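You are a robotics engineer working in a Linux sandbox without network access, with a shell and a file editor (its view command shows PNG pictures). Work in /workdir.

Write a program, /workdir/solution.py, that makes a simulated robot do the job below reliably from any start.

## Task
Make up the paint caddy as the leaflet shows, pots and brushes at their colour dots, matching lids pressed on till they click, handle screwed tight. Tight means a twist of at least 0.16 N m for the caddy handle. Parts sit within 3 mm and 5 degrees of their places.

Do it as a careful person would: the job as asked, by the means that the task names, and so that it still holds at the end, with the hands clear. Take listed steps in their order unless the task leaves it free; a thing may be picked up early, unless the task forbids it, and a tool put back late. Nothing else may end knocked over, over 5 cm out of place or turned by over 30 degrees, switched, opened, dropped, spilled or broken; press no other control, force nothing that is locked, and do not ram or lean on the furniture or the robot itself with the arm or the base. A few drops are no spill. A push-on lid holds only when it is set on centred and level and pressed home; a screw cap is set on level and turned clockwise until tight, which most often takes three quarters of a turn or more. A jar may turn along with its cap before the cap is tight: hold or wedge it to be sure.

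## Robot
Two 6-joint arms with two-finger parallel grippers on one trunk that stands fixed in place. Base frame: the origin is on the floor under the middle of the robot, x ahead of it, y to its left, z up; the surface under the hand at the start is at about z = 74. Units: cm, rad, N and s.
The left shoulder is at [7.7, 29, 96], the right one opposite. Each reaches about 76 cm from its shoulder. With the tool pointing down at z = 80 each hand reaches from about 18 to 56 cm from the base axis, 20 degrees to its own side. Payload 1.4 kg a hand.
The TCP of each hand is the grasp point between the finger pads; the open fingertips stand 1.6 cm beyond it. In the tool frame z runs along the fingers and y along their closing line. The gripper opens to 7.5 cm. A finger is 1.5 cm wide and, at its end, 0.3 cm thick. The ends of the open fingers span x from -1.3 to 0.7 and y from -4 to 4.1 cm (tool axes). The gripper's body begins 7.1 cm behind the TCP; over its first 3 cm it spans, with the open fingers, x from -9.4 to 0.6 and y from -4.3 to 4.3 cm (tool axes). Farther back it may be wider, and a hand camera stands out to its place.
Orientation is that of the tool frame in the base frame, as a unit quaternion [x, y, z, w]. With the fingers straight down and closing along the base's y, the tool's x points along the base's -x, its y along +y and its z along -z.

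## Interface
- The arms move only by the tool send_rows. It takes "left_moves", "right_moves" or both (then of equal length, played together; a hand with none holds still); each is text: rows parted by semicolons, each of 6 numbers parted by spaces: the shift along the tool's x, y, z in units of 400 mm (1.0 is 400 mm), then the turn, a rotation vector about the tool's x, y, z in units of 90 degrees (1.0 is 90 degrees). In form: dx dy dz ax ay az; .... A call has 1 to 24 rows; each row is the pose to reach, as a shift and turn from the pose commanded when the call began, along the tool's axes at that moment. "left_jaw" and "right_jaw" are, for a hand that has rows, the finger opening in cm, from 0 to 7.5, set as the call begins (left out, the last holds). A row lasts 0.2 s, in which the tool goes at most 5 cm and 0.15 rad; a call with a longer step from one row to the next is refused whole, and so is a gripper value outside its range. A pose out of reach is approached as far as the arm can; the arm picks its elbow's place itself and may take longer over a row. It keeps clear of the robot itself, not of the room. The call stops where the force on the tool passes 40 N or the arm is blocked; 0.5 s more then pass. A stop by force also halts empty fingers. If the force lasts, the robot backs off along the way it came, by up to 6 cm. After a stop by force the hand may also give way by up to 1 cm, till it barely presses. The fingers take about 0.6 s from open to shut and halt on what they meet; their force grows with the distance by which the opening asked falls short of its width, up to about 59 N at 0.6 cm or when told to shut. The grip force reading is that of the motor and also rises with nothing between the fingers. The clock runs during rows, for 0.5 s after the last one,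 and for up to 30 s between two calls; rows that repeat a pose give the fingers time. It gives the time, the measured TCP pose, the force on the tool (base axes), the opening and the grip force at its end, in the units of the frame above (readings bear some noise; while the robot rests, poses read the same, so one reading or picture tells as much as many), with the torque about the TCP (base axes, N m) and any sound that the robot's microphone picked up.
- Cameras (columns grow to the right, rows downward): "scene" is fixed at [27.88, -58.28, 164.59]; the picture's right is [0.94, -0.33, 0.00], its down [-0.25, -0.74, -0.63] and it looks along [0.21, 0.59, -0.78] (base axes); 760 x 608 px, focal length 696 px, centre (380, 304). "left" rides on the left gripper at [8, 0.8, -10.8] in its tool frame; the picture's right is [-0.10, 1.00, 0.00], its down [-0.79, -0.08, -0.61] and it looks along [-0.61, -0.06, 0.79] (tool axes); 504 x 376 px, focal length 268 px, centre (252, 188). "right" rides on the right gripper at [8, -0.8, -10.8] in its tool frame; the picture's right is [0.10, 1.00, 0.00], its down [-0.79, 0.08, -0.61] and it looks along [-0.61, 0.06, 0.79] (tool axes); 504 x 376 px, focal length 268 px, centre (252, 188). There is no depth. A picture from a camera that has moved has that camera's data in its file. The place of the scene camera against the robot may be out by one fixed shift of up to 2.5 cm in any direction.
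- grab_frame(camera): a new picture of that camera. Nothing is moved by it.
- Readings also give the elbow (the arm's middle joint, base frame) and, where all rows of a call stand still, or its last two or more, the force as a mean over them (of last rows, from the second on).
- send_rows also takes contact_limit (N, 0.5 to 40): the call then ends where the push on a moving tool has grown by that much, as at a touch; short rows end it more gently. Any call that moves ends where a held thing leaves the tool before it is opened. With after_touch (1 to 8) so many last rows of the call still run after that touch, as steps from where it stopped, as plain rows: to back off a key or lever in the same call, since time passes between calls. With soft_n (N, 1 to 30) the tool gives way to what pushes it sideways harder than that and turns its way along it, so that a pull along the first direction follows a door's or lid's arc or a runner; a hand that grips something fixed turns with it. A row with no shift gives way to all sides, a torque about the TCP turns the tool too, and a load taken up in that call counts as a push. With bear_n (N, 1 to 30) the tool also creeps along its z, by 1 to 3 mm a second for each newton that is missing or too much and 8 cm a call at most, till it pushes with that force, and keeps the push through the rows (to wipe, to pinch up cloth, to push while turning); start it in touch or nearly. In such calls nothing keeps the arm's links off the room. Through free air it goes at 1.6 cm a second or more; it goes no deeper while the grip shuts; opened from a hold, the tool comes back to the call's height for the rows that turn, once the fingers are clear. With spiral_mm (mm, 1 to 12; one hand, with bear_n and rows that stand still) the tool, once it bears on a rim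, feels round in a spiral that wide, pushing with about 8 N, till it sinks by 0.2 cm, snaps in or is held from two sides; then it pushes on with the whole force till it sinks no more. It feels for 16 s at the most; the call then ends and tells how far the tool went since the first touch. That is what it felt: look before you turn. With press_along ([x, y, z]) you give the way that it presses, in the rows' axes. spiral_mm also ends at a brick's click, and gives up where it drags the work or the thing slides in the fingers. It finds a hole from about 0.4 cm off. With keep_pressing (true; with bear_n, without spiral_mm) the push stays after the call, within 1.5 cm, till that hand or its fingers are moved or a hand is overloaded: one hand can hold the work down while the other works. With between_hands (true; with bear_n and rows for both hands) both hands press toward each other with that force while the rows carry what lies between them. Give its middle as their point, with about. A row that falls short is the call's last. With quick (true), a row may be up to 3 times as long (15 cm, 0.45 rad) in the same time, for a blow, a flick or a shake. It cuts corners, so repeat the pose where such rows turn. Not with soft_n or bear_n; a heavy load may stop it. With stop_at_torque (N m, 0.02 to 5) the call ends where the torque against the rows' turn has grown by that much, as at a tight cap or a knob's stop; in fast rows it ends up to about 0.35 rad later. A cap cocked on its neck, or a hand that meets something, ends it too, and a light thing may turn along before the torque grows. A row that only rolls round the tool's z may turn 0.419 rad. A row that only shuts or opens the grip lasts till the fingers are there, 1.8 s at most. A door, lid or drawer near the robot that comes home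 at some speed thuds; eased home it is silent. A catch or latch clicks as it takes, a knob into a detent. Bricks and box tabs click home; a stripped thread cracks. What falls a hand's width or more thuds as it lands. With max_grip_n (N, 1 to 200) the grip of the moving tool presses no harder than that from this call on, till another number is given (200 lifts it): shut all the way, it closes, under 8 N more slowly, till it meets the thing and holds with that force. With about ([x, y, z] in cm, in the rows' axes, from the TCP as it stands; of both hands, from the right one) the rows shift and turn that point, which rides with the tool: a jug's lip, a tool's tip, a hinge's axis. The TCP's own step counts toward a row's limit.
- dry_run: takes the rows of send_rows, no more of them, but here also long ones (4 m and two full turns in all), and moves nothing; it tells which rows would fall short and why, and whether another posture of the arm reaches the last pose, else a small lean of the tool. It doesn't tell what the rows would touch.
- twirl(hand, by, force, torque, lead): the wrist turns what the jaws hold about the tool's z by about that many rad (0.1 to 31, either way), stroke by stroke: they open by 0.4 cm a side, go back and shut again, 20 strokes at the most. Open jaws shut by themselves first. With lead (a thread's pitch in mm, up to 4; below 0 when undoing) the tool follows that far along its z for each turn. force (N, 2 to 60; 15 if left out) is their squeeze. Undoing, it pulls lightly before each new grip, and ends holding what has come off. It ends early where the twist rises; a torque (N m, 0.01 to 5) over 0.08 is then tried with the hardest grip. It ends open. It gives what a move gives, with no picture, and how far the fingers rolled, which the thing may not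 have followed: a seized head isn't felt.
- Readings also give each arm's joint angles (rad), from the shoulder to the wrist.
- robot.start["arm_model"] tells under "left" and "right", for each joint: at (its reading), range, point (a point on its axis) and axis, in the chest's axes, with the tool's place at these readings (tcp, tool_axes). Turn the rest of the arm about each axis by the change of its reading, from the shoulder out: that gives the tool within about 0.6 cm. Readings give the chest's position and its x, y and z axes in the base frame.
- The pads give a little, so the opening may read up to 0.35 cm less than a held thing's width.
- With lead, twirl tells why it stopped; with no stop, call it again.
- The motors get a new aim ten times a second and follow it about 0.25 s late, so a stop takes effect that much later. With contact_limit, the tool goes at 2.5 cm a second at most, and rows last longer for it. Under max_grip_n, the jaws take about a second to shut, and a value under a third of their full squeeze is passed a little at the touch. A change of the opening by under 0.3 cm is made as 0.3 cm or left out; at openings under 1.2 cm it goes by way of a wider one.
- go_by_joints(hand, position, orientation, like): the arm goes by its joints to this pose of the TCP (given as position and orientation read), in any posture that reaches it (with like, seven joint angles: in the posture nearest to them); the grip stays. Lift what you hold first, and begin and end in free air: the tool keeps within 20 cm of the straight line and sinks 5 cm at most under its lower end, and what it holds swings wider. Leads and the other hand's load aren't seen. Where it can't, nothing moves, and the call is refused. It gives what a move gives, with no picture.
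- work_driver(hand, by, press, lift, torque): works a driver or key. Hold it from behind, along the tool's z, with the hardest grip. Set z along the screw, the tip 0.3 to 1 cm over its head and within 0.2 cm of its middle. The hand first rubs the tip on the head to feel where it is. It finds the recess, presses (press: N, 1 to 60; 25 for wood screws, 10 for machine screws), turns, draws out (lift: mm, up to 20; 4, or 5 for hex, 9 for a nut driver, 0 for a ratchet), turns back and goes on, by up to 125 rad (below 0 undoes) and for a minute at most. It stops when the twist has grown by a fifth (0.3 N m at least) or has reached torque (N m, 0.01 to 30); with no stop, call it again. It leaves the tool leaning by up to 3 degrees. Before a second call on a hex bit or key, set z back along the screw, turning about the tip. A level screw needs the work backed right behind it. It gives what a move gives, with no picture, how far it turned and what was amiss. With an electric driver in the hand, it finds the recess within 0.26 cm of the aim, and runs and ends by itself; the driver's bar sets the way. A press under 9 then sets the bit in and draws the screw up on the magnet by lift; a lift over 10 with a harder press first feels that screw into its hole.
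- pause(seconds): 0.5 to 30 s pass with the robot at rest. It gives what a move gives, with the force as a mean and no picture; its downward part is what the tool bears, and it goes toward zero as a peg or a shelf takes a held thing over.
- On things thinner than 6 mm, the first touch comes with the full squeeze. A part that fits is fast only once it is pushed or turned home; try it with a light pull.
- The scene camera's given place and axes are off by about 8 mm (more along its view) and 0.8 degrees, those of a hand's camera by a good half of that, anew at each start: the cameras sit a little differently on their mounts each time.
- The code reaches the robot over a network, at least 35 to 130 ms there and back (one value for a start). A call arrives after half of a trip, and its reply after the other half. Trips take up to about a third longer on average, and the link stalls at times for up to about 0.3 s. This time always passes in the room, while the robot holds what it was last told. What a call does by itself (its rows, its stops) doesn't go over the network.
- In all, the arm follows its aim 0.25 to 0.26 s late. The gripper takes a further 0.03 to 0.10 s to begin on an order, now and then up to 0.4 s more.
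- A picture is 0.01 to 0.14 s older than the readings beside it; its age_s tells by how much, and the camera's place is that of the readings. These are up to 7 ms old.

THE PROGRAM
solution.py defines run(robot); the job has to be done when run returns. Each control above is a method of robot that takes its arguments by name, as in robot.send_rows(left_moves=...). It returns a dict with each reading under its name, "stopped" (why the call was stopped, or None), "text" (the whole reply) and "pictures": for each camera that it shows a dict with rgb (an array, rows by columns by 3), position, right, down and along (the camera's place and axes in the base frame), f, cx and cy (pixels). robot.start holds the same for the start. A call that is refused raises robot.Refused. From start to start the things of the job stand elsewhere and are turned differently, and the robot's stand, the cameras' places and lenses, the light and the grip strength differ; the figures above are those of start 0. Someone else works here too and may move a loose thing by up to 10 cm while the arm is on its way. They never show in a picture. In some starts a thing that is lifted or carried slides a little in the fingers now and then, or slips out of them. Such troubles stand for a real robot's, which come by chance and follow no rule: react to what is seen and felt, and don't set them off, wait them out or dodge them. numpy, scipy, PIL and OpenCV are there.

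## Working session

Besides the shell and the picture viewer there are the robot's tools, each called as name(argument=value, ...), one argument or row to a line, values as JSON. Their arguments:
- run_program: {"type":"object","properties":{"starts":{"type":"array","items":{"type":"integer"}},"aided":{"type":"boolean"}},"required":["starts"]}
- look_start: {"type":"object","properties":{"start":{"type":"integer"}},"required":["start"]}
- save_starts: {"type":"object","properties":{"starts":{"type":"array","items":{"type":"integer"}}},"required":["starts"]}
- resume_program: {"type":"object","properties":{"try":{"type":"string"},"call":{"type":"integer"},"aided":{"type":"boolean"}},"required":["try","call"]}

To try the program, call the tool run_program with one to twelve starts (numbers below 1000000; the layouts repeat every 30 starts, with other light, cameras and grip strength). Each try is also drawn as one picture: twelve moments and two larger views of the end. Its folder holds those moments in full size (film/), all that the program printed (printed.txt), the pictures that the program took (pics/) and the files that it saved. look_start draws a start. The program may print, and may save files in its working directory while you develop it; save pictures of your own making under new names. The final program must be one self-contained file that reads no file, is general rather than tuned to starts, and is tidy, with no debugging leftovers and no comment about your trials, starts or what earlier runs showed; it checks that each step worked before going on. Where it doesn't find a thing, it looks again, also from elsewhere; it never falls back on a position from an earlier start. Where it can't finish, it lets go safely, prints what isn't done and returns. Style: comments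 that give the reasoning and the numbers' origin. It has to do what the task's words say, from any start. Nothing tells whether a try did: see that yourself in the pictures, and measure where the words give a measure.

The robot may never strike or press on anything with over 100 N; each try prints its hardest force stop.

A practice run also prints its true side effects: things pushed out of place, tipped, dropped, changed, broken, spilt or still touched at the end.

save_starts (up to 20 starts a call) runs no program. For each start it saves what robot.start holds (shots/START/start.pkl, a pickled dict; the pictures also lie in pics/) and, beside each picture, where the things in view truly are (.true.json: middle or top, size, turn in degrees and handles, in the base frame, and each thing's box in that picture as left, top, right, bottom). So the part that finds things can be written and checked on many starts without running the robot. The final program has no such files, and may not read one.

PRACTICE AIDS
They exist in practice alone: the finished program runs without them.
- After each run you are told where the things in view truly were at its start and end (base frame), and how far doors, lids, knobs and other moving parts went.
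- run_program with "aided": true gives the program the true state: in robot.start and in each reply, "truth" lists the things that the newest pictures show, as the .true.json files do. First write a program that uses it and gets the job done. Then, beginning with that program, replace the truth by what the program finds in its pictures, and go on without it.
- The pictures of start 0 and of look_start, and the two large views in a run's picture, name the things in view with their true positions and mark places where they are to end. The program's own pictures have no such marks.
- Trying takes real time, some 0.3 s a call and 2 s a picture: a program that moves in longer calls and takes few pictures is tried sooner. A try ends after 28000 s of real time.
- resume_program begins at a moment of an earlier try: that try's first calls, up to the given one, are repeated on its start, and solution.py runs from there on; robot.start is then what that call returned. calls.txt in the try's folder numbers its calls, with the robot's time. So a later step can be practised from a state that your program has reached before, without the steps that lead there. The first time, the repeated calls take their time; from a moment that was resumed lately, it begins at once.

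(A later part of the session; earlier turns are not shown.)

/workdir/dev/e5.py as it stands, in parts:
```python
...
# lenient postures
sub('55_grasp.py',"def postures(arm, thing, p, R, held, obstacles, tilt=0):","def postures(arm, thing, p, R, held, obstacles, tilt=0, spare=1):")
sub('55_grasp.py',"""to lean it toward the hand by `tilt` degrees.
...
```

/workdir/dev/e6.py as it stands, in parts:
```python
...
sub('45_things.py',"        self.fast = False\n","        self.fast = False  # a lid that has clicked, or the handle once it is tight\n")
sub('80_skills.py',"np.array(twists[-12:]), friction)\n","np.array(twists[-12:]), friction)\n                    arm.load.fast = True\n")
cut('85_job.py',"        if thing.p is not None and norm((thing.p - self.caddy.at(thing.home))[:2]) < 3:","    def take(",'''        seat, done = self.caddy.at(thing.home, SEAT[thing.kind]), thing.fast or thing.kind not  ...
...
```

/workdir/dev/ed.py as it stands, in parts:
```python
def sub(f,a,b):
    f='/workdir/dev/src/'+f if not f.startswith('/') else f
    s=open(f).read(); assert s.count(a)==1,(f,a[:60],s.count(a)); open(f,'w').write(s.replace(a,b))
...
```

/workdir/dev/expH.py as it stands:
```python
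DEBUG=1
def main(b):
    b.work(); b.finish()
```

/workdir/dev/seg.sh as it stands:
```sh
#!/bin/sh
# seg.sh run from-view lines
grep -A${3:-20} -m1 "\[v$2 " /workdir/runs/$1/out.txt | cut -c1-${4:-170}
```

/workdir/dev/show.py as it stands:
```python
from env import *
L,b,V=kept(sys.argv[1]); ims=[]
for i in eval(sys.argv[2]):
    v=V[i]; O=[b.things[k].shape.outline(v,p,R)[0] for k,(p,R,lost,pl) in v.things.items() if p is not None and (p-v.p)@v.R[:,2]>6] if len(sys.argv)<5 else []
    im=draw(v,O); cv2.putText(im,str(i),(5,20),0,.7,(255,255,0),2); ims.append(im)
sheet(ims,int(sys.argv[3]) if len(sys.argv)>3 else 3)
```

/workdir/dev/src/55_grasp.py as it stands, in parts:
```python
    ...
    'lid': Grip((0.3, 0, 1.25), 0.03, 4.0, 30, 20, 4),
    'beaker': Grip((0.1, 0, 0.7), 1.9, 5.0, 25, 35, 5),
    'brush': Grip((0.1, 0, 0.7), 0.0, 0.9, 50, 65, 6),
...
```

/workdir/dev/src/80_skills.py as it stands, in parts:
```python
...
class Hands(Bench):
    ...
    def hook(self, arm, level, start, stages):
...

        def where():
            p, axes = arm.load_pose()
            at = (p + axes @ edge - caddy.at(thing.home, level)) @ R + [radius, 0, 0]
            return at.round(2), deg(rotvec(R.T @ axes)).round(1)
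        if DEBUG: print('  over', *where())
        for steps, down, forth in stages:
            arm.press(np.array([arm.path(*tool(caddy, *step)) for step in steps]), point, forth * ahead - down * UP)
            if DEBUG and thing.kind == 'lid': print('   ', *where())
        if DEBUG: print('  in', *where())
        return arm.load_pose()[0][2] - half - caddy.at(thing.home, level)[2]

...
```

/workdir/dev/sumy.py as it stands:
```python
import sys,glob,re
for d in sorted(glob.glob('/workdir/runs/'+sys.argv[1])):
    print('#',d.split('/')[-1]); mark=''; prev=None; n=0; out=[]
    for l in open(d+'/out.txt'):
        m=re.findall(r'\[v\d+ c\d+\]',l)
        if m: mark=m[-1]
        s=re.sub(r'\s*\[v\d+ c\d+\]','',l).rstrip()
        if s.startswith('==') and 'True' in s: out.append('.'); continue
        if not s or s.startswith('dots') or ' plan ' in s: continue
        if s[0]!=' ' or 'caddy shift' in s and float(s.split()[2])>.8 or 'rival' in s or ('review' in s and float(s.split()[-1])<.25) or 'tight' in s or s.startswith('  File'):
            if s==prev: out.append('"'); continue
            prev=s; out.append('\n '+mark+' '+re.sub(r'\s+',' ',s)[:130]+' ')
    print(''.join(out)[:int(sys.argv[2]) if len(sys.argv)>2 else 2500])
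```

```bash
cd /workdir/dev; python sumy.py '022*' 2500; grep -A8 'lid plan' ../runs/022_start130/out.txt | cut -c1-170 | head -60
```

```text
# 022_start130
................
 [v114 c662]  tight 1450.0 [ 0.03 0.01 0.02 0.02 0. -0.03 0.07 0.01 0.08 0.33 0.38 0.31] 0.1 .
 [v119 c840] The caddy is made up. 
# 022_start133
............
 [v81 c461] the grey beaker did not go into its well ""....
 [v127 c772]  tight 1460.0 [0.05 0.04 0.03 0.03 0. 0.02 0.2 0.14 0.24 0.24 0.29 0.64] 0.09 .
 [v132 c1044] The caddy is made up. 
white lid plan 4.5 left 0.03 30 300 1 None
  [v54 c278]  confirm 0.72 [-0.09 -0.08 -0.07] [-0.02 -0.09  1.1 ]
  at [ 0.06 -0.1   0.25] gap 3.81 27.2
  [v55 c288]  held 57 76 [-0.08  0.04 -0.  ] [-0.8  0.5  0.2]
  [v56 c291]  held 68 75 [ 0.1  -0.03 -0.15] [0.2 0.8 0. ]
  over [-0.31  0.03  1.24] [ 0.5 -8.   0.1]
    [-0.66  0.07  0.17] [ 0.5 -7.3  0.2]
    [ 0.07 -0.01  0.01] [ 0.4 -8.3  0.2]
    [0.17 0.01 0.06] [ 0.6 -1.   0. ]
--
yellow lid plan 4.3 left 0.03 35 340 1 None
  [v58 c306]  confirm 0.95 [ 0.05 -0.05 -0.08] [ 0.07 -0.13 -2.28]
  at [-0.03  0.08  0.05] gap 3.74 26.6
  [v59 c316]  held 66 68 [-0.08 -0.01 -0.09] [ 0.2  0.5 -0.1]
  [v60 c319]  held 60 67 [-0.03  0.    0.03] [-0.3 -0.2  0.2]
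  over [-0.36 -0.01  0.67] [ 0.5 -7.6  0.2]
    [-0.67 -0.08  0.13] [ 0.6 -7.3  0.1]
    [0.12 0.02 0.05] [ 0.4 -8.3  0.2]
    [0.18 0.02 0.12] [ 0.6 -1.2  0.1]
--
red lid plan 7.0 right 0.03 50 290 1 None
  [v62 c335]  confirm 0.87 [-0.05 -0.   -0.03] [-1.38 -1.9   2.43]
  at [ 0.    0.01 -0.04] gap 3.81 28.0
  [v63 c343]  held 53 53 [-0.18  0.01  0.05] [ 0.1  2.9 -0.1]
  [v64 c347]  held 53 53 [-0.01  0.01  0.02] [-0.1  0.   0.1]
  over [-0.26 -0.05  1.61] [ 0.1 -8.4 -0.1]
    [-0.46  0.16  0.13] [ 0.6 -7.5  0. ]
    [0.03 0.1  0.12] [ 0.3 -8.2  0.2]
    [0.35 0.17 0.06] [ 0.3 -1.5  0.1]
--
blue lid plan 7.5 right 0.03 10 40 2 (array([39., -3., 75.]), array([0., 0., 1.]))
  [v68 c368]  confirm 0.96 [ 0.02  0.04 -0.17] [-0.14  0.13  2.42]
  at [ 0.07 -0.08  0.08] gap 3.81 26.3
  [v69 c377]  held 77 78 [-0.01  0.01 -0.04] [ 0.  -0.  -0.1]
  [v70 c380]  held 77 78 [-0. -0.  0.] [-0.1  0.  -0.1]
  down [-0.39  0.01 -0.07]
blue lid plan 3.9 left 0.03 15 320 1 None
  [v71 c390]  confirm 0.95 [ 0.13 -0.18 -0.16] [ 0.12  0.13 -0.33]
  at [0.02 0.08 0.13] gap 3.81 26.2
  [v72 c398]  held 71 74 [-0.03 -0.02 -0.08] [-0.1 -0.1 -0. ]
  [v73 c401]  held 70 74 [ 0.02  0.   -0.02] [ 0.2 -0.1  0. ]
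  over [-0.37 -0.06  0.99] [-0.1 -7.9 -0.1]
    [-0.83 -0.08 -0.02] [ 0.  -7.  -0.3]
    [ 0.32 -0.09 -0.17] [-0.2 -8.3 -0.1]
    [ 0.3  -0.1  -0.11] [ 0.1 -1.1 -0. ]
--
green lid plan 3.9 left 0.03 20 320 1 None
  [v75 c417]  confirm 0.92 [ 0.01 -0.1  -0.21] [ 0.15  0.04 -2.77]
  at [ 0.1  -0.17  0.13] gap 3.74 26.5
  [v76 c425]  held 66 75 [-0.08 -0.01 -0.09] [0.2 0.4 0. ]
  [v77 c428]  held 69 74 [ 0.08  0.01 -0.13] [ 0.3  1.2 -0.1]
  over [-0.37  0.06  0.93] [ 0.  -7.8  0. ]
    [-0.71  0.11  0.18] [ 0.  -7.2 -0.1]
    [0.12 0.06 0.  ] [-0.2 -8.3  0. ]
    [ 0.1  -0.03  0.13] [ 0.5 -1.2 -0.1]
--
black lid plan 4.4 right 0.03 40 20 1 None
  [v79 c444]  confirm 0.79 [ 0.04  0.07 -0.07] [ 0.05 -0.15  3.47]
  at [0.09 0.17 0.04] gap 3.85 26.5
  [v80 c454]  held 62 71 [ 0.04  0.02 -0.26] [-0.4  0.5  0.4]
```

View /workdir/runs/022_start133/film.png

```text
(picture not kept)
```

```bash
cd /workdir/dev; ./seg.sh 022_start133 76 45 | cut -c1-200
```

```text
  [v76 c427]  confirm 0.95 [-0.3  -0.09 -0.02] [0.01 0.05 0.04]
  at [-0.03  0.11  0.16] gap 0.81 46.2
  [v77 c435]  held 60 62 [-0.18  0.   -0.13] [-0.   0.4  0.1]
  [v78 c439]  held 62 62 [0.01 0.01 0.03] [ 0.  -0.1 -0. ]
  down [0.21 0.22 0.2 ]
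grey beaker plan 5.1 right 1.9 55 340 1 None
  [v79 c449]  confirm 0.65 [ 0.04 -0.02  0.21] [-0.18 -0.41  1.26]
  at [0.03 0.02 0.4 ] gap 4.91 21.8
  [v80 c458]  held 79 80 [-0.06  0.   -0.12] [-0.  -1.7 -0.2]
  [v81 c461]  held 77 82 [0.01 0.   0.01] [-0.2  0.5 -0.1]
  over [ 0.26 -0.03  0.43] [ 0.2 -9.7  0.2]
  in [ 0.56  0.15 -0.69] [-0.3 -2.3  0.1]
the grey beaker did not go into its well
  [v82 c472]  held 74 80 [ 0.12 -0.03 -0.34] [ 0.3  4.  -0.5]
  [v83 c475]  held 75 80 [0.05 0.   0.06] [0.1 2.3 0. ]
  over [ 0.29 -0.05  0.48] [ -0.1 -10.   -0.4]
  in [ 0.46  0.16 -0.71] [-0.5 -2.   0. ]
the grey beaker did not go into its well
  [v84 c487]  held 72 79 [ 0.13 -0.01 -0.23] [-0.   7.  -0.2]
  [v85 c490]  held 74 79 [0.01 0.   0.02] [ 0.1  0.3 -0.2]
  over [ 0.26 -0.05  0.44] [ 0.  -9.8  0.1]
  in [ 0.54  0.18 -0.74] [-0.3 -2.3  0.2]
the grey beaker did not go into its well
  [v86 c500]  held 76 78 [ 0.09 -0.01 -0.3 ] [ 0.1  5.9 -0.2]
  look right 34 78
  [v87 c503]  held 72 78 [ 0.02 -0.   -0.01] [-0.   0.6  0. ]
  down [-0.03  0.18  0.05]
grey beaker plan 3.4 left 1.9 40 300 1 None
  [v88 c515]  confirm 0.62 [ 0.23 -0.33 -0.15] [0.26 0.32 0.69]
  at [ 0.05 -0.09  0.34] gap 4.83 22.2
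  [v89 c524]  held 77 88 [-0.1   0.04 -0.08] [-0.7  0.3  0.7]
  [v90 c527]  held 73 87 [ 0.05 -0.02 -0.07] [ 0.3  0.2 -0.6]
  over [ 0.22 -0.05  0.2 ] [-0.2 -9.7 -0. ]
  in [-0.   -0.29 -1.83] [-0.6 -0.7 -0.2]
  [v91 c541]  in place? grey beaker 82 115 0.58 [ 0.2  -0.23 -0.02] [0.01 0.   1.  ]
    TRUE [0.1 0.  1.2] tilt 0 yaw -41.0 [76.3, 82.9]
== grey beaker True clock 897
orange brush plan 5.2 right 0.0 65 30 1 None
  [v92 c545]  confirm 0.95 [-0.03  0.02  0.08] [-0.83  1.78 -0.23]
  at [ 0.02 -0.21  0.13] gap 0.81 45.6
  [v93 c555]  held 61 61 [-0.02  0.01 -0.07] [-0.1  1.   0.1]
  [v94 c559]  held 59 60 [ 0.03 -0.02 -0.27] [-0.  -0.2  0.1]
  [v95 c564]  [v96 c567]  watched 2 102 105 [ 0.44  0.07 -0.04] [ 1.38 -2.77 -0.23] [array([ 11., -25.,  -9.]), array([ 26., -18.,  -2.])] mid [0.29 0.24 9.85]
    TRUE [0.4 0.2 9.7] tilt 3 yaw -56.0 [79.6, 96.5]
  over [ 0.04 -0.02  0.62] [ 0.16 -0.29  0.14]
  in [ 0.14  0.13 -0.05] [-0. -1.  4.]
```

```bash
cd /workdir/dev; cat src/30_arm.py
```

```text
# ---------------------------------------------------------------- one arm

class Trouble(Exception):
    """A step did not work; the text tells why."""


class Arm:
    """An arm with soft, sticking joints whose readings are off by degrees: its command, and a model of where it truly is."""

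    STIFFNESS = np.array([80.0, 80, 80, 10, 10, 10])  # N m/rad, from the force read at known command offsets
    # Friction stops each joint this far short of its command, moving up and moving down. Refined as the arm moves.
    TRAIL = rad([[0.33, 1.3, 0.9, 1.25, 0.95, 0.8], [-0.33, -1.7, -1.25, -1.3, -0.95, -0.8]])
    # The errors of the readings, as expected and their spread (from fits to pictures of the caddy). For each joint:
    # zero offset, sag per unit of weight, play and gain. Then shift and tilt of the shoulder and of the camera's mount.
    EXPECTED = np.r_[rad([0, 0.1, 1.2, 1.2, 0, 0]), rad([0, 0.04, -0.12, 1, 0.63, 0]), -rad([0.19, 0.13, 0.03, 0.07, 0.15, 0.07]),
                     rad([0.12, 0.06, -0.17, 0.16, -0.07, 0]), 0, 0, 0, rad([0, -0.94]), np.zeros(6)]
    SPREAD = np.r_[rad([3, 0.45, 0.45, 2.6, 1.8, 2.7]), rad([0.01, 0.01, 0.03, 0.12, 0.2, 0.1]), rad([0.03] * 6),
                   rad([0.05, 0.06, 0.1, 0.06, 0.15, 0.06]), 3, 3, 0.3, rad([0.25, 0.35]), [0.5] * 3, rad([0.35] * 3)]
    MIDDLE = rad([0, 25, 75, 65, 0, 0])  # the usual posture, about which the gains count

    def __init__(self, robot, side):
        start = robot.start
        self.robot, self.side = robot, side
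        self.kin = Kinematics(start['arm_model'][side], np.array(start['chest position']))
        self.trail, self.errors = self.TRAIL.copy(), self.EXPECTED.copy()
        self.read(start)
        self.command = self.q.copy()
        p, R = self.kin.pose(self.q)
        given = View(start['pictures'][side])
        self.mount = R.T @ (given.p - p), R.T @ given.R
        self.sightings, self.finger_fit = [], None
        self.load = self.rest = None  # the thing in the fingers, and where it is to be set down if not in its place
        self.heard = ''

    def read(self, reply):
        # The joints read to 0.0005 rad and the TCP to 0.01 cm, so the TCP's reading sharpens the joints'.
        q = self.kin.angles(reply[self.side + '_joint angles'])
        axes, points, tcp, _ = self.kin.chain(q)
        J, miss = np.cross(axes, tcp - points).T, np.array(reply[self.side + '_position']) - tcp
        self.q = q + J.T @ np.linalg.solve(J @ J.T + np.eye(3) * (0.01 / 0.0005) ** 2, miss)
        self.gap = reply[self.side + '_finger_gap']
        self.reply = reply

    # -- where it truly is

    def slack(self):
        """To which side each joint's play is taken up, -1 to 1."""
        return np.tanh(2 * (self.command - self.q) / self.TRAIL[0])

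    def weight(self, q):
        """The torque of the arm's own weight on each joint (kg dm), from rough masses of its four main parts."""
        axes, points, _, R = self.kin.chain(q)
        middles = [(points[..., i, :] + points[..., i + 1, :]) / 2 for i in (1, 2, 3)] + [points[..., 4, :] + 6 * R[..., 2]]
        torque = np.zeros_like(q)
        for middle, mass, borne_by in zip(middles, (1.3, 1.0, 0.5, 0.8), (2, 3, 4, 6)):
            lever = middle[..., None, :] - points
            torque[..., :borne_by] += mass / 10 * (lever[..., 0] * axes[..., 1] - lever[..., 1] * axes[..., 0])[..., :borne_by]
        return torque

    def true_angles(self, q, slack, x, weight=None):
        return q + x[:6] + x[6:12] * (self.weight(q) if weight is None else weight) + x[12:18] * slack + x[18:24] * (q - self.MIDDLE)

    def chain(self, q, slack=0.0, errors=None, weight=None):
        """The joints' true axes and points and the tool's true pose at the readings q."""
        x = self.errors if errors is None else errors
        axes, points, p, R = self.kin.chain(self.true_angles(q, slack, x, weight))
        tilt, base = rot('x', x[27]) @ rot('y', x[28]), self.kin.base
        return axes @ tilt.T, (points - base) @ tilt.T + base + x[24:27], (p - base) @ tilt.T + base + x[24:27], tilt @ R

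    def pose(self, q=None):
        """The true TCP position and tool axes, now or at the readings q."""
        return (self.chain(self.q, self.slack()) if q is None else self.chain(q))[2:]

    def readings_for(self, p, R):
        x, base = self.errors, self.kin.base
        tilt = rot('x', x[27]) @ rot('y', x[28])
        true = self.kin.solve((p - base - x[24:27]) @ tilt + base, tilt.T @ R)
        q = true - x[:6]
        for _ in range(2):
            q = q + true - self.true_angles(q, 0, x)
        return q

    def jacobian(self, point, q=None):
        """Shift (cm) and turn of a point that rides with the tool, per radian of each joint."""
        axes, points, _, _ = self.chain(self.q if q is None else q)
        return np.c_[np.cross(axes, point - points), axes].T

    def on_mount(self, p, R, errors=None):
        """The camera's place and axes for a pose of the tool."""
        x = self.errors if errors is None else errors
        return p + R @ (self.mount[0] + x[29:32]), R @ turn(x[32:35]) @ self.mount[1]

    def locate(self, view):
        """Places a picture of this hand's camera by the model as it now stands."""
        view.tool = self.chain(*view.state)[2:]
        view.p, view.R = self.on_mount(*view.tool)

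    # -- looking

    def look(self):
        """A picture from the hand's camera, placed by the arm's model, with the gripper's own parts hidden."""
        self.read(self.robot.pause(seconds=0.5))  # the joints creep on for a moment after a move
        p, R = self.pose()
        view = View(self.robot.grab_frame(camera=self.side)['pictures'][self.side], *self.on_mount(p, R))
        view.arm, view.gap, view.tool, view.state = self, self.gap, (p, R), (self.q, self.slack())
        for side in (-1, 1):
            view.cover(p + finger(side, self.gap) @ R.T)
        view.cover(p + PALM @ R.T)
        return view

    def fit_fingers(self, views):
        """Finds how the camera sits on its mount from the outline of the fingers, in pictures at different openings."""
        plain = []
        for view in views:
            view = copy.copy(view)
            (view.p, view.R), view.hidden = self.mount, np.zeros_like(view.hidden)
            plain.append(view)
        # The mount's error turns about the camera, which a turn about the TCP mimics only together with a shift.
        lever = np.eye(6)
        lever[:3, 3:] = np.cross(self.mount[0], np.eye(3)).T * -1
        prior = lever.T @ spread(0.5, 0.4) @ lever
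        self.finger_fit = align(plain, finger_outline, np.zeros(3), np.eye(3), prior, (24, 16, 10, 6, 4, 3, 2, 2), 6)
        self.calibrate()

    def note(self, view, fit, p, R):
        """Keeps a fit of the caddy, which stands at p and R, as one more measurement of the arm's errors."""
        q, slack = view.state
        J = self.jacobian(p, q)
        # Besides the picture's own uncertainty, the model misses each joint by about 0.06 degrees.
        covariance = np.linalg.inv(fit.information + spread(5, 20)) + J @ J.T * rad(0.06) ** 2 + np.linalg.inv(spread(0.02, 0.02))
        self.sightings.append((q, slack, view.R.T @ (fit.p - view.p), view.R.T @ fit.R @ R.T, p,
                               np.linalg.inv(np.linalg.cholesky(covariance))))
        self.calibrate()

    def calibrate(self):
        """Least squares for the errors over all sightings of the caddy and the fit of the fingers."""
        if self.sightings:
            q, slack, seen_p, seen_R, true_p, whiten = map(np.array, zip(*self.sightings))
            weight = self.weight(q)
        if self.finger_fit:
            root = np.linalg.cholesky(self.finger_fit.information + spread(5, 20)).T
            fingers = self.mount[1].T @ (self.finger_fit.p - self.mount[0]), self.mount[1].T @ self.finger_fit.R

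        def misses(x):
            parts = [(x - self.EXPECTED) / self.SPREAD]
            if self.finger_fit:
                p, R = self.on_mount(np.zeros(3), np.eye(3), x)
                parts.append(root @ np.r_[p + R @ fingers[0], rotvec(R @ fingers[1])])
            if self.sightings:
                p, R = self.on_mount(*self.chain(q, slack, x, weight)[2:], x)
                parts.append(apply(whiten, np.c_[p + apply(R, seen_p) - true_p, rotvec(R @ seen_R)]).ravel())
            return np.concatenate(parts)

        result = least_squares(misses, self.errors, x_scale=self.SPREAD, loss='soft_l1', f_scale=2.5, max_nfev=60, ftol=1e-4)
        self.errors, self.misfit = result.x, result.fun

    # -- moving

    def send(self, path, jaw=None, **options):
        """Commands these joint angles one after the other, in rows within the robot's 5 cm and 0.15 rad."""
        rows, a = [], self.command
        for b in path:
            (pa, Ra), (pb, Rb) = self.kin.pose(a), self.kin.pose(b)
            count = int(max(norm(pb - pa) / 4, norm(rotvec(Ra.T @ Rb)) / 0.12, np.abs(b - a).max() / 0.15)) + 1
            rows += [a + (b - a) * (i + 1) / count for i in range(count)]
            a = b
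        rows = np.clip(rows, self.kin.range[:, 0] + 0.004, self.kin.range[:, 1] - 0.004)
        rows[:, 2] = np.maximum(rows[:, 2], self.kin.bend + 0.12)  # a straight elbow would make the robot cut the row short
        if jaw is not None:
            options[self.side + '_jaw'] = float(np.clip(jaw, 0, 7.5))
        for i in range(0, len(rows), 24):
            (p0, R0), (P, R) = self.kin.pose(self.command), self.kin.pose(rows[i:i + 24])
            steps = np.c_[(P - p0) @ R0 / 40, rotvec(R0.T @ R) / (np.pi / 2)]
            options[self.side + '_moves'] = ';'.join(' '.join('%.6f' % v for v in step) for step in steps)
            try:
                self.read(self.robot.send_rows(**options))
            except self.robot.Refused as why:
                raise Trouble('the %s arm refused a move: %s' % (self.side, why)) from why
            self.command = rows[i:i + 24][-1]
            self.heard += self.reply['text']
            if self.reply['stopped'] or 'out of reach' in self.reply['text']:
                why = self.reply['stopped'] or 'out of reach'
                self.reset_command()
                raise Trouble('the %s arm was stopped: %s' % (self.side, why))

    def reset_command(self):
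        """After a stop the robot has changed its command in a way that isn't told; a joint move sets it anew."""
        p, R = self.kin.pose(self.q)
        self.command = self.q.copy()
        # It is refused too near the robot's body or the other hand, so shifts away from those come next.
        for shift in ((0, 0, 0.3), (0, 0, 1.5), (2.5, 0, 1.5), (1, 3 * np.sign(self.kin.base[1]), 2), (-2, 0, 3), (4, 0, 5)):
            goal = self.kin.solve(p + shift, R)
            try:
                self.read(self.robot.go_by_joints(hand=self.side, position=list(p + shift), like=self.reply[self.side + '_joint angles'],
                                                  orientation=list(Rotation.from_matrix(R).as_quat())))
            except self.robot.Refused:
                continue
            self.command = self.q.copy() if np.isnan(goal).any() else goal
            return

    def lead(self, way):
        """What friction holds each joint back by, for ways from -1 (down) to 1 (up)."""
        return self.trail.mean(0) + np.clip(way, -1, 1) * (self.trail[0] - self.trail[1]) / 2

    def move(self, path, **options):
        """Takes the readings along `path` through free air: each joint's command runs ahead by its friction."""
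        path = np.vstack([self.q, path])
        # Easing in over the last step halves the scatter of where the joints stick.
        path = np.vstack([path[:-1], path[-2] + np.array([0.55, 0.85, 0.97, 0.999, 1])[:, None] * (path[-1] - path[-2])])
        steps, whole = np.diff(path, axis=0), path[-1] - path[0]
        moving = np.abs(path - self.q).max(0) > rad(0.12)  # finer steps drown in the joints' sticking
        leads = self.lead(np.sign(steps))
        # A joint that is to stay is left well inside its friction. The first row takes up most of the others' slack,
        # so that they set off together.
        resting = np.clip(self.command, self.q + self.lead(-0.7), self.q + self.lead(0.7))
        try:
            self.send(np.where(moving, np.vstack([self.q + self.lead(0.7 * np.sign(steps[0])), path[1:] + leads]), resting), **options)
        except Trouble as why:
            # At the end of a lift at long reach, friction alone adds up to a lag that the robot takes for a blocked arm.
            start, end, now = self.pose(np.array([path[0], path[-1], self.q]))[0]
            if 'blocked' in str(why) and now[2] > start[2] + 1 and norm(now - end) < 1.8:
                return
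            raise
        for j in np.flatnonzero((np.abs(whole) > rad(1)) & (steps[-1] * whole > 0)):
            way = int(whole[j] < 0)
            share = np.clip((self.command[j] - self.q[j]) / self.TRAIL[way, j], 0.5, 1.6)
            self.trail[way, j] += 0.25 * (share * self.TRAIL[way, j] - self.trail[way, j])

    def press(self, path, point, force, twist=(0, 0, 0), **options):
        """Goes along `path` in touch with something. The joints are springs, so commands that lie beyond the path by
        torque over stiffness make `point` (tool axes) push with `force` (N) and `twist` (N m): one for all rows, or one each."""
        p, R = self.pose(path)
        wrench = np.c_[np.broadcast_to(force, p.shape) / 100, np.broadcast_to(twist, p.shape)]
        give = np.array([w @ self.jacobian(at, q) for w, at, q in zip(wrench, p + R @ point, path)]) / self.STIFFNESS
        # Friction is made up for in the direction in which a joint moves or, where it hardly does, pushes.
        steps = np.diff(np.vstack([self.q, path]), axis=0)
        self.send(path + give + self.lead(steps / rad(0.1) + 0.5 * np.clip(give / self.TRAIL[0], -1, 1)), **options)

    def relax(self):
        """Takes the push off all joints, where they stand."""
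        self.send([self.q + self.lead(0)])

    def path(self, p, R):
        path = self.readings_for(p, R)
        if (self.kin.margin(path) < -0.01).any():
            raise Trouble('the way is out of reach')
        return path

    def line(self, p, R, step=2.0):
        """The readings along a straight way of the tool from where it is to p and R."""
        p0, R0 = self.pose(self.q)
        w = rotvec(R @ R0.T)
        count = int(max(norm(p - p0) / step, norm(w) / rad(3 * step))) + 1
        t = np.arange(1, count + 1)[:, None] / count
        return self.path(p0 + t * (p - p0), turn(t * w) @ R0)

    def back_off(self, way, distance):
        """Moves the tool that way or, where the joints don't allow it, as nearly so as they do."""
        p, R = self.pose(self.q)
        toward = unit(np.r_[(self.kin.base - p)[:2], 0])
        for step in (way, unit(way + UP), UP, unit(UP + 0.5 * toward), unit(UP - 0.5 * toward), way / 2):
            if self.kin.margin(self.readings_for(p + distance * step, R)) > 0:
                return self.move(self.line(p + distance * step, R))

    def trim(self, point, goal, within, tries=4):
        """Brings `point` (tool axes) over or under `goal`. The big joints stick by 2 to 3 mm at the hand and the wrist's
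        by a third of that, so the wrist does it alone where it can."""
        for _ in range(tries):
            p, R = self.pose()
            miss = (goal - p - R @ point)[:2]
            if norm(miss) < within:
                return
            J = self.jacobian(p + R @ point)[:2]
            best = (np.inf,)
            for joints in ([3], [4], [3, 4], [1, 4], [2, 4], [0, 3], [0, 1], [0, 2]):
                step = np.zeros(6)
                step[joints] = np.linalg.lstsq(J[:, joints], miss, rcond=None)[0]
                full = self.jacobian(p + R @ point)
                cost = (norm(J @ step - miss) ** 2 + np.sum((J[:, joints] * rad(0.2)) ** 2)
                        + (0.15 * (full[2] @ step)) ** 2 + (0.05 * deg(norm(full[3:] @ step))) ** 2)
                best = min(best, (cost, step), key=lambda option: option[0])
            self.move([self.q + best[1]])

    def grip(self, jaw, **options):
        self.send([self.command], jaw=jaw, **options)

    # -- what it holds

    def load_pose(self):
        p, R = self.pose()
        return p + R @ self.load.held[0], R @ self.load.held[1]

    def tool_for(self, p, R):
        """Where the tool has to be for its load to have the middle p and the axes R."""
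        R = R @ self.load.held[1].T
        return p - R @ self.load.held[0], R
```

```bash
cd /workdir/dev; cat calls.py; python calls.py 022_start133 right 460 470; python show.py 022_start133 "(81,82)" 2
```

```text
from env import *
L,b,V=kept(sys.argv[1]); side=sys.argv[2]; a=b.arms[side]
for i in range(int(sys.argv[3]),int(sys.argv[4])):
    l=L['log'][i]; r=l['r']
    if 'left_position' in r:
        a.read(r); p,R=a.pose(a.q); kw=l['kw']; mv=[k for k in kw if 'moves' in k]
        last=np.array([float(x) for x in kw[mv[0]].split(';')[-1].split()])*[40,40,40,90,90,90] if mv else ''
        print(i,l['call'][:4],mv and mv[0][0],mv and kw[mv[0]].count(';')+1,last,b.caddy.local(p),deg(a.q).round(0),'m%.2f'%a.kin.margin(a.q),np.round(r[side+'_force']),r[side+'_finger_gap'],(r['stopped'] or '')[:60],'REACH' if 'out of reach' in r['text'] else '')
461 send r 7 [ 5.74 -0.34  1.69  0.72  3.36  0.2 ] [ -4.29 -14.47   7.09] [ 34.  32. 118. -35.   2.   2.] m0.74 [1. 0. 4.] 4.91  
462 send r 6 [-0.47  0.3  -0.06 -1.01 -0.17  0.  ] [ -4.4  -14.33   7.07] [ 34.  32. 118. -35.   1.   2.] m0.74 [ 0. -1.  2.] 4.91  
463 send r 3 [ 2.39 -0.69  0.29  1.92  2.27  0.72] [ -4.39 -14.5    6.11] [ 34.  34. 119. -37.   1.   2.] m0.74 [-2. -0.  4.] 4.91  
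464 send r 4 [ 2.61  0.01 -0.49 -0.06  4.08 -0.14] [ -4.51 -14.57   6.03] [ 34.  34. 120. -38.   1.   2.] m0.75 [0. 0. 7.] 4.91  
465 send r 4 [-0.44 -0.06  1.57 -0.05  8.15  0.48] [ -3.39 -13.82   5.67] [ 33.  36. 109. -21.   1.   2.] m0.65 [-3. -3.  6.] 4.9  
466 paus [] []  [ -3.38 -13.81   5.66] [ 34.  36. 109. -21.   1.   2.] m0.65 [-3. -2.  6.] 4.9  
467 paus [] []  [ -3.37 -13.81   5.67] [ 33.  36. 109. -21.   1.   2.] m0.65 [-2. -1.  7.] 4.9  
468 send r 2 [-5.2   0.19 -1.17 -0.   -8.2  -0.16] [ -3.19 -13.89   5.91] [ 33.  35. 109. -22.   1.   2.] m0.65 [ 2.  3. -1.] 4.9  
469 send r 7 [-4.72  0.13 -2.45 -0.08 -1.99  0.04] [ -3.3  -13.83   8.79] [ 33.  31. 107. -16.   1.   2.] m0.64 [ 0.  0. -5.] 4.9  
```

View /workdir/v/m.png

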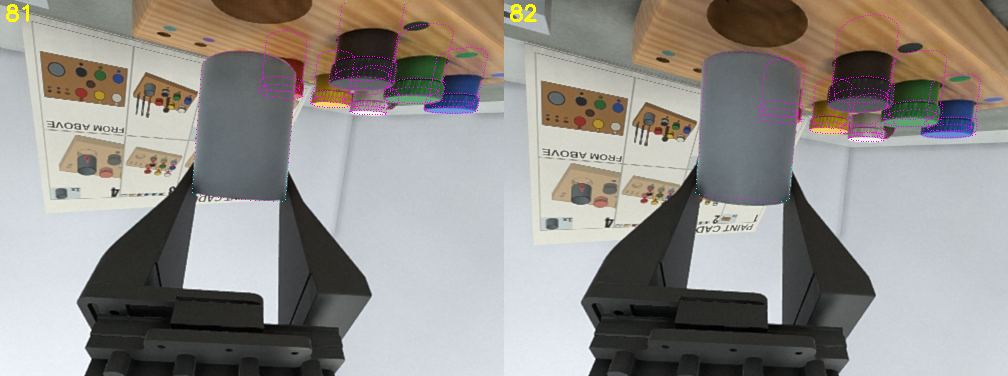

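```bash
cd /workdir/dev; python - <<'E'
from ed import *
sub('55_grasp.py',"1.9, 5.0, 25, 35, 5)","1.9, 5.0, 40, 30, 5)")
sub('80_skills.py',"if DEBUG and thing.kind == 'lid': print('   ', *where())","if DEBUG and thing.kind != 'pot': print('   ', *where())")
E
./build.sh aid.py expH.py; rm -rf ../runs/021_* ../runs/016_* ../runs/017_*
```

```text
2164 ../solution.py
```

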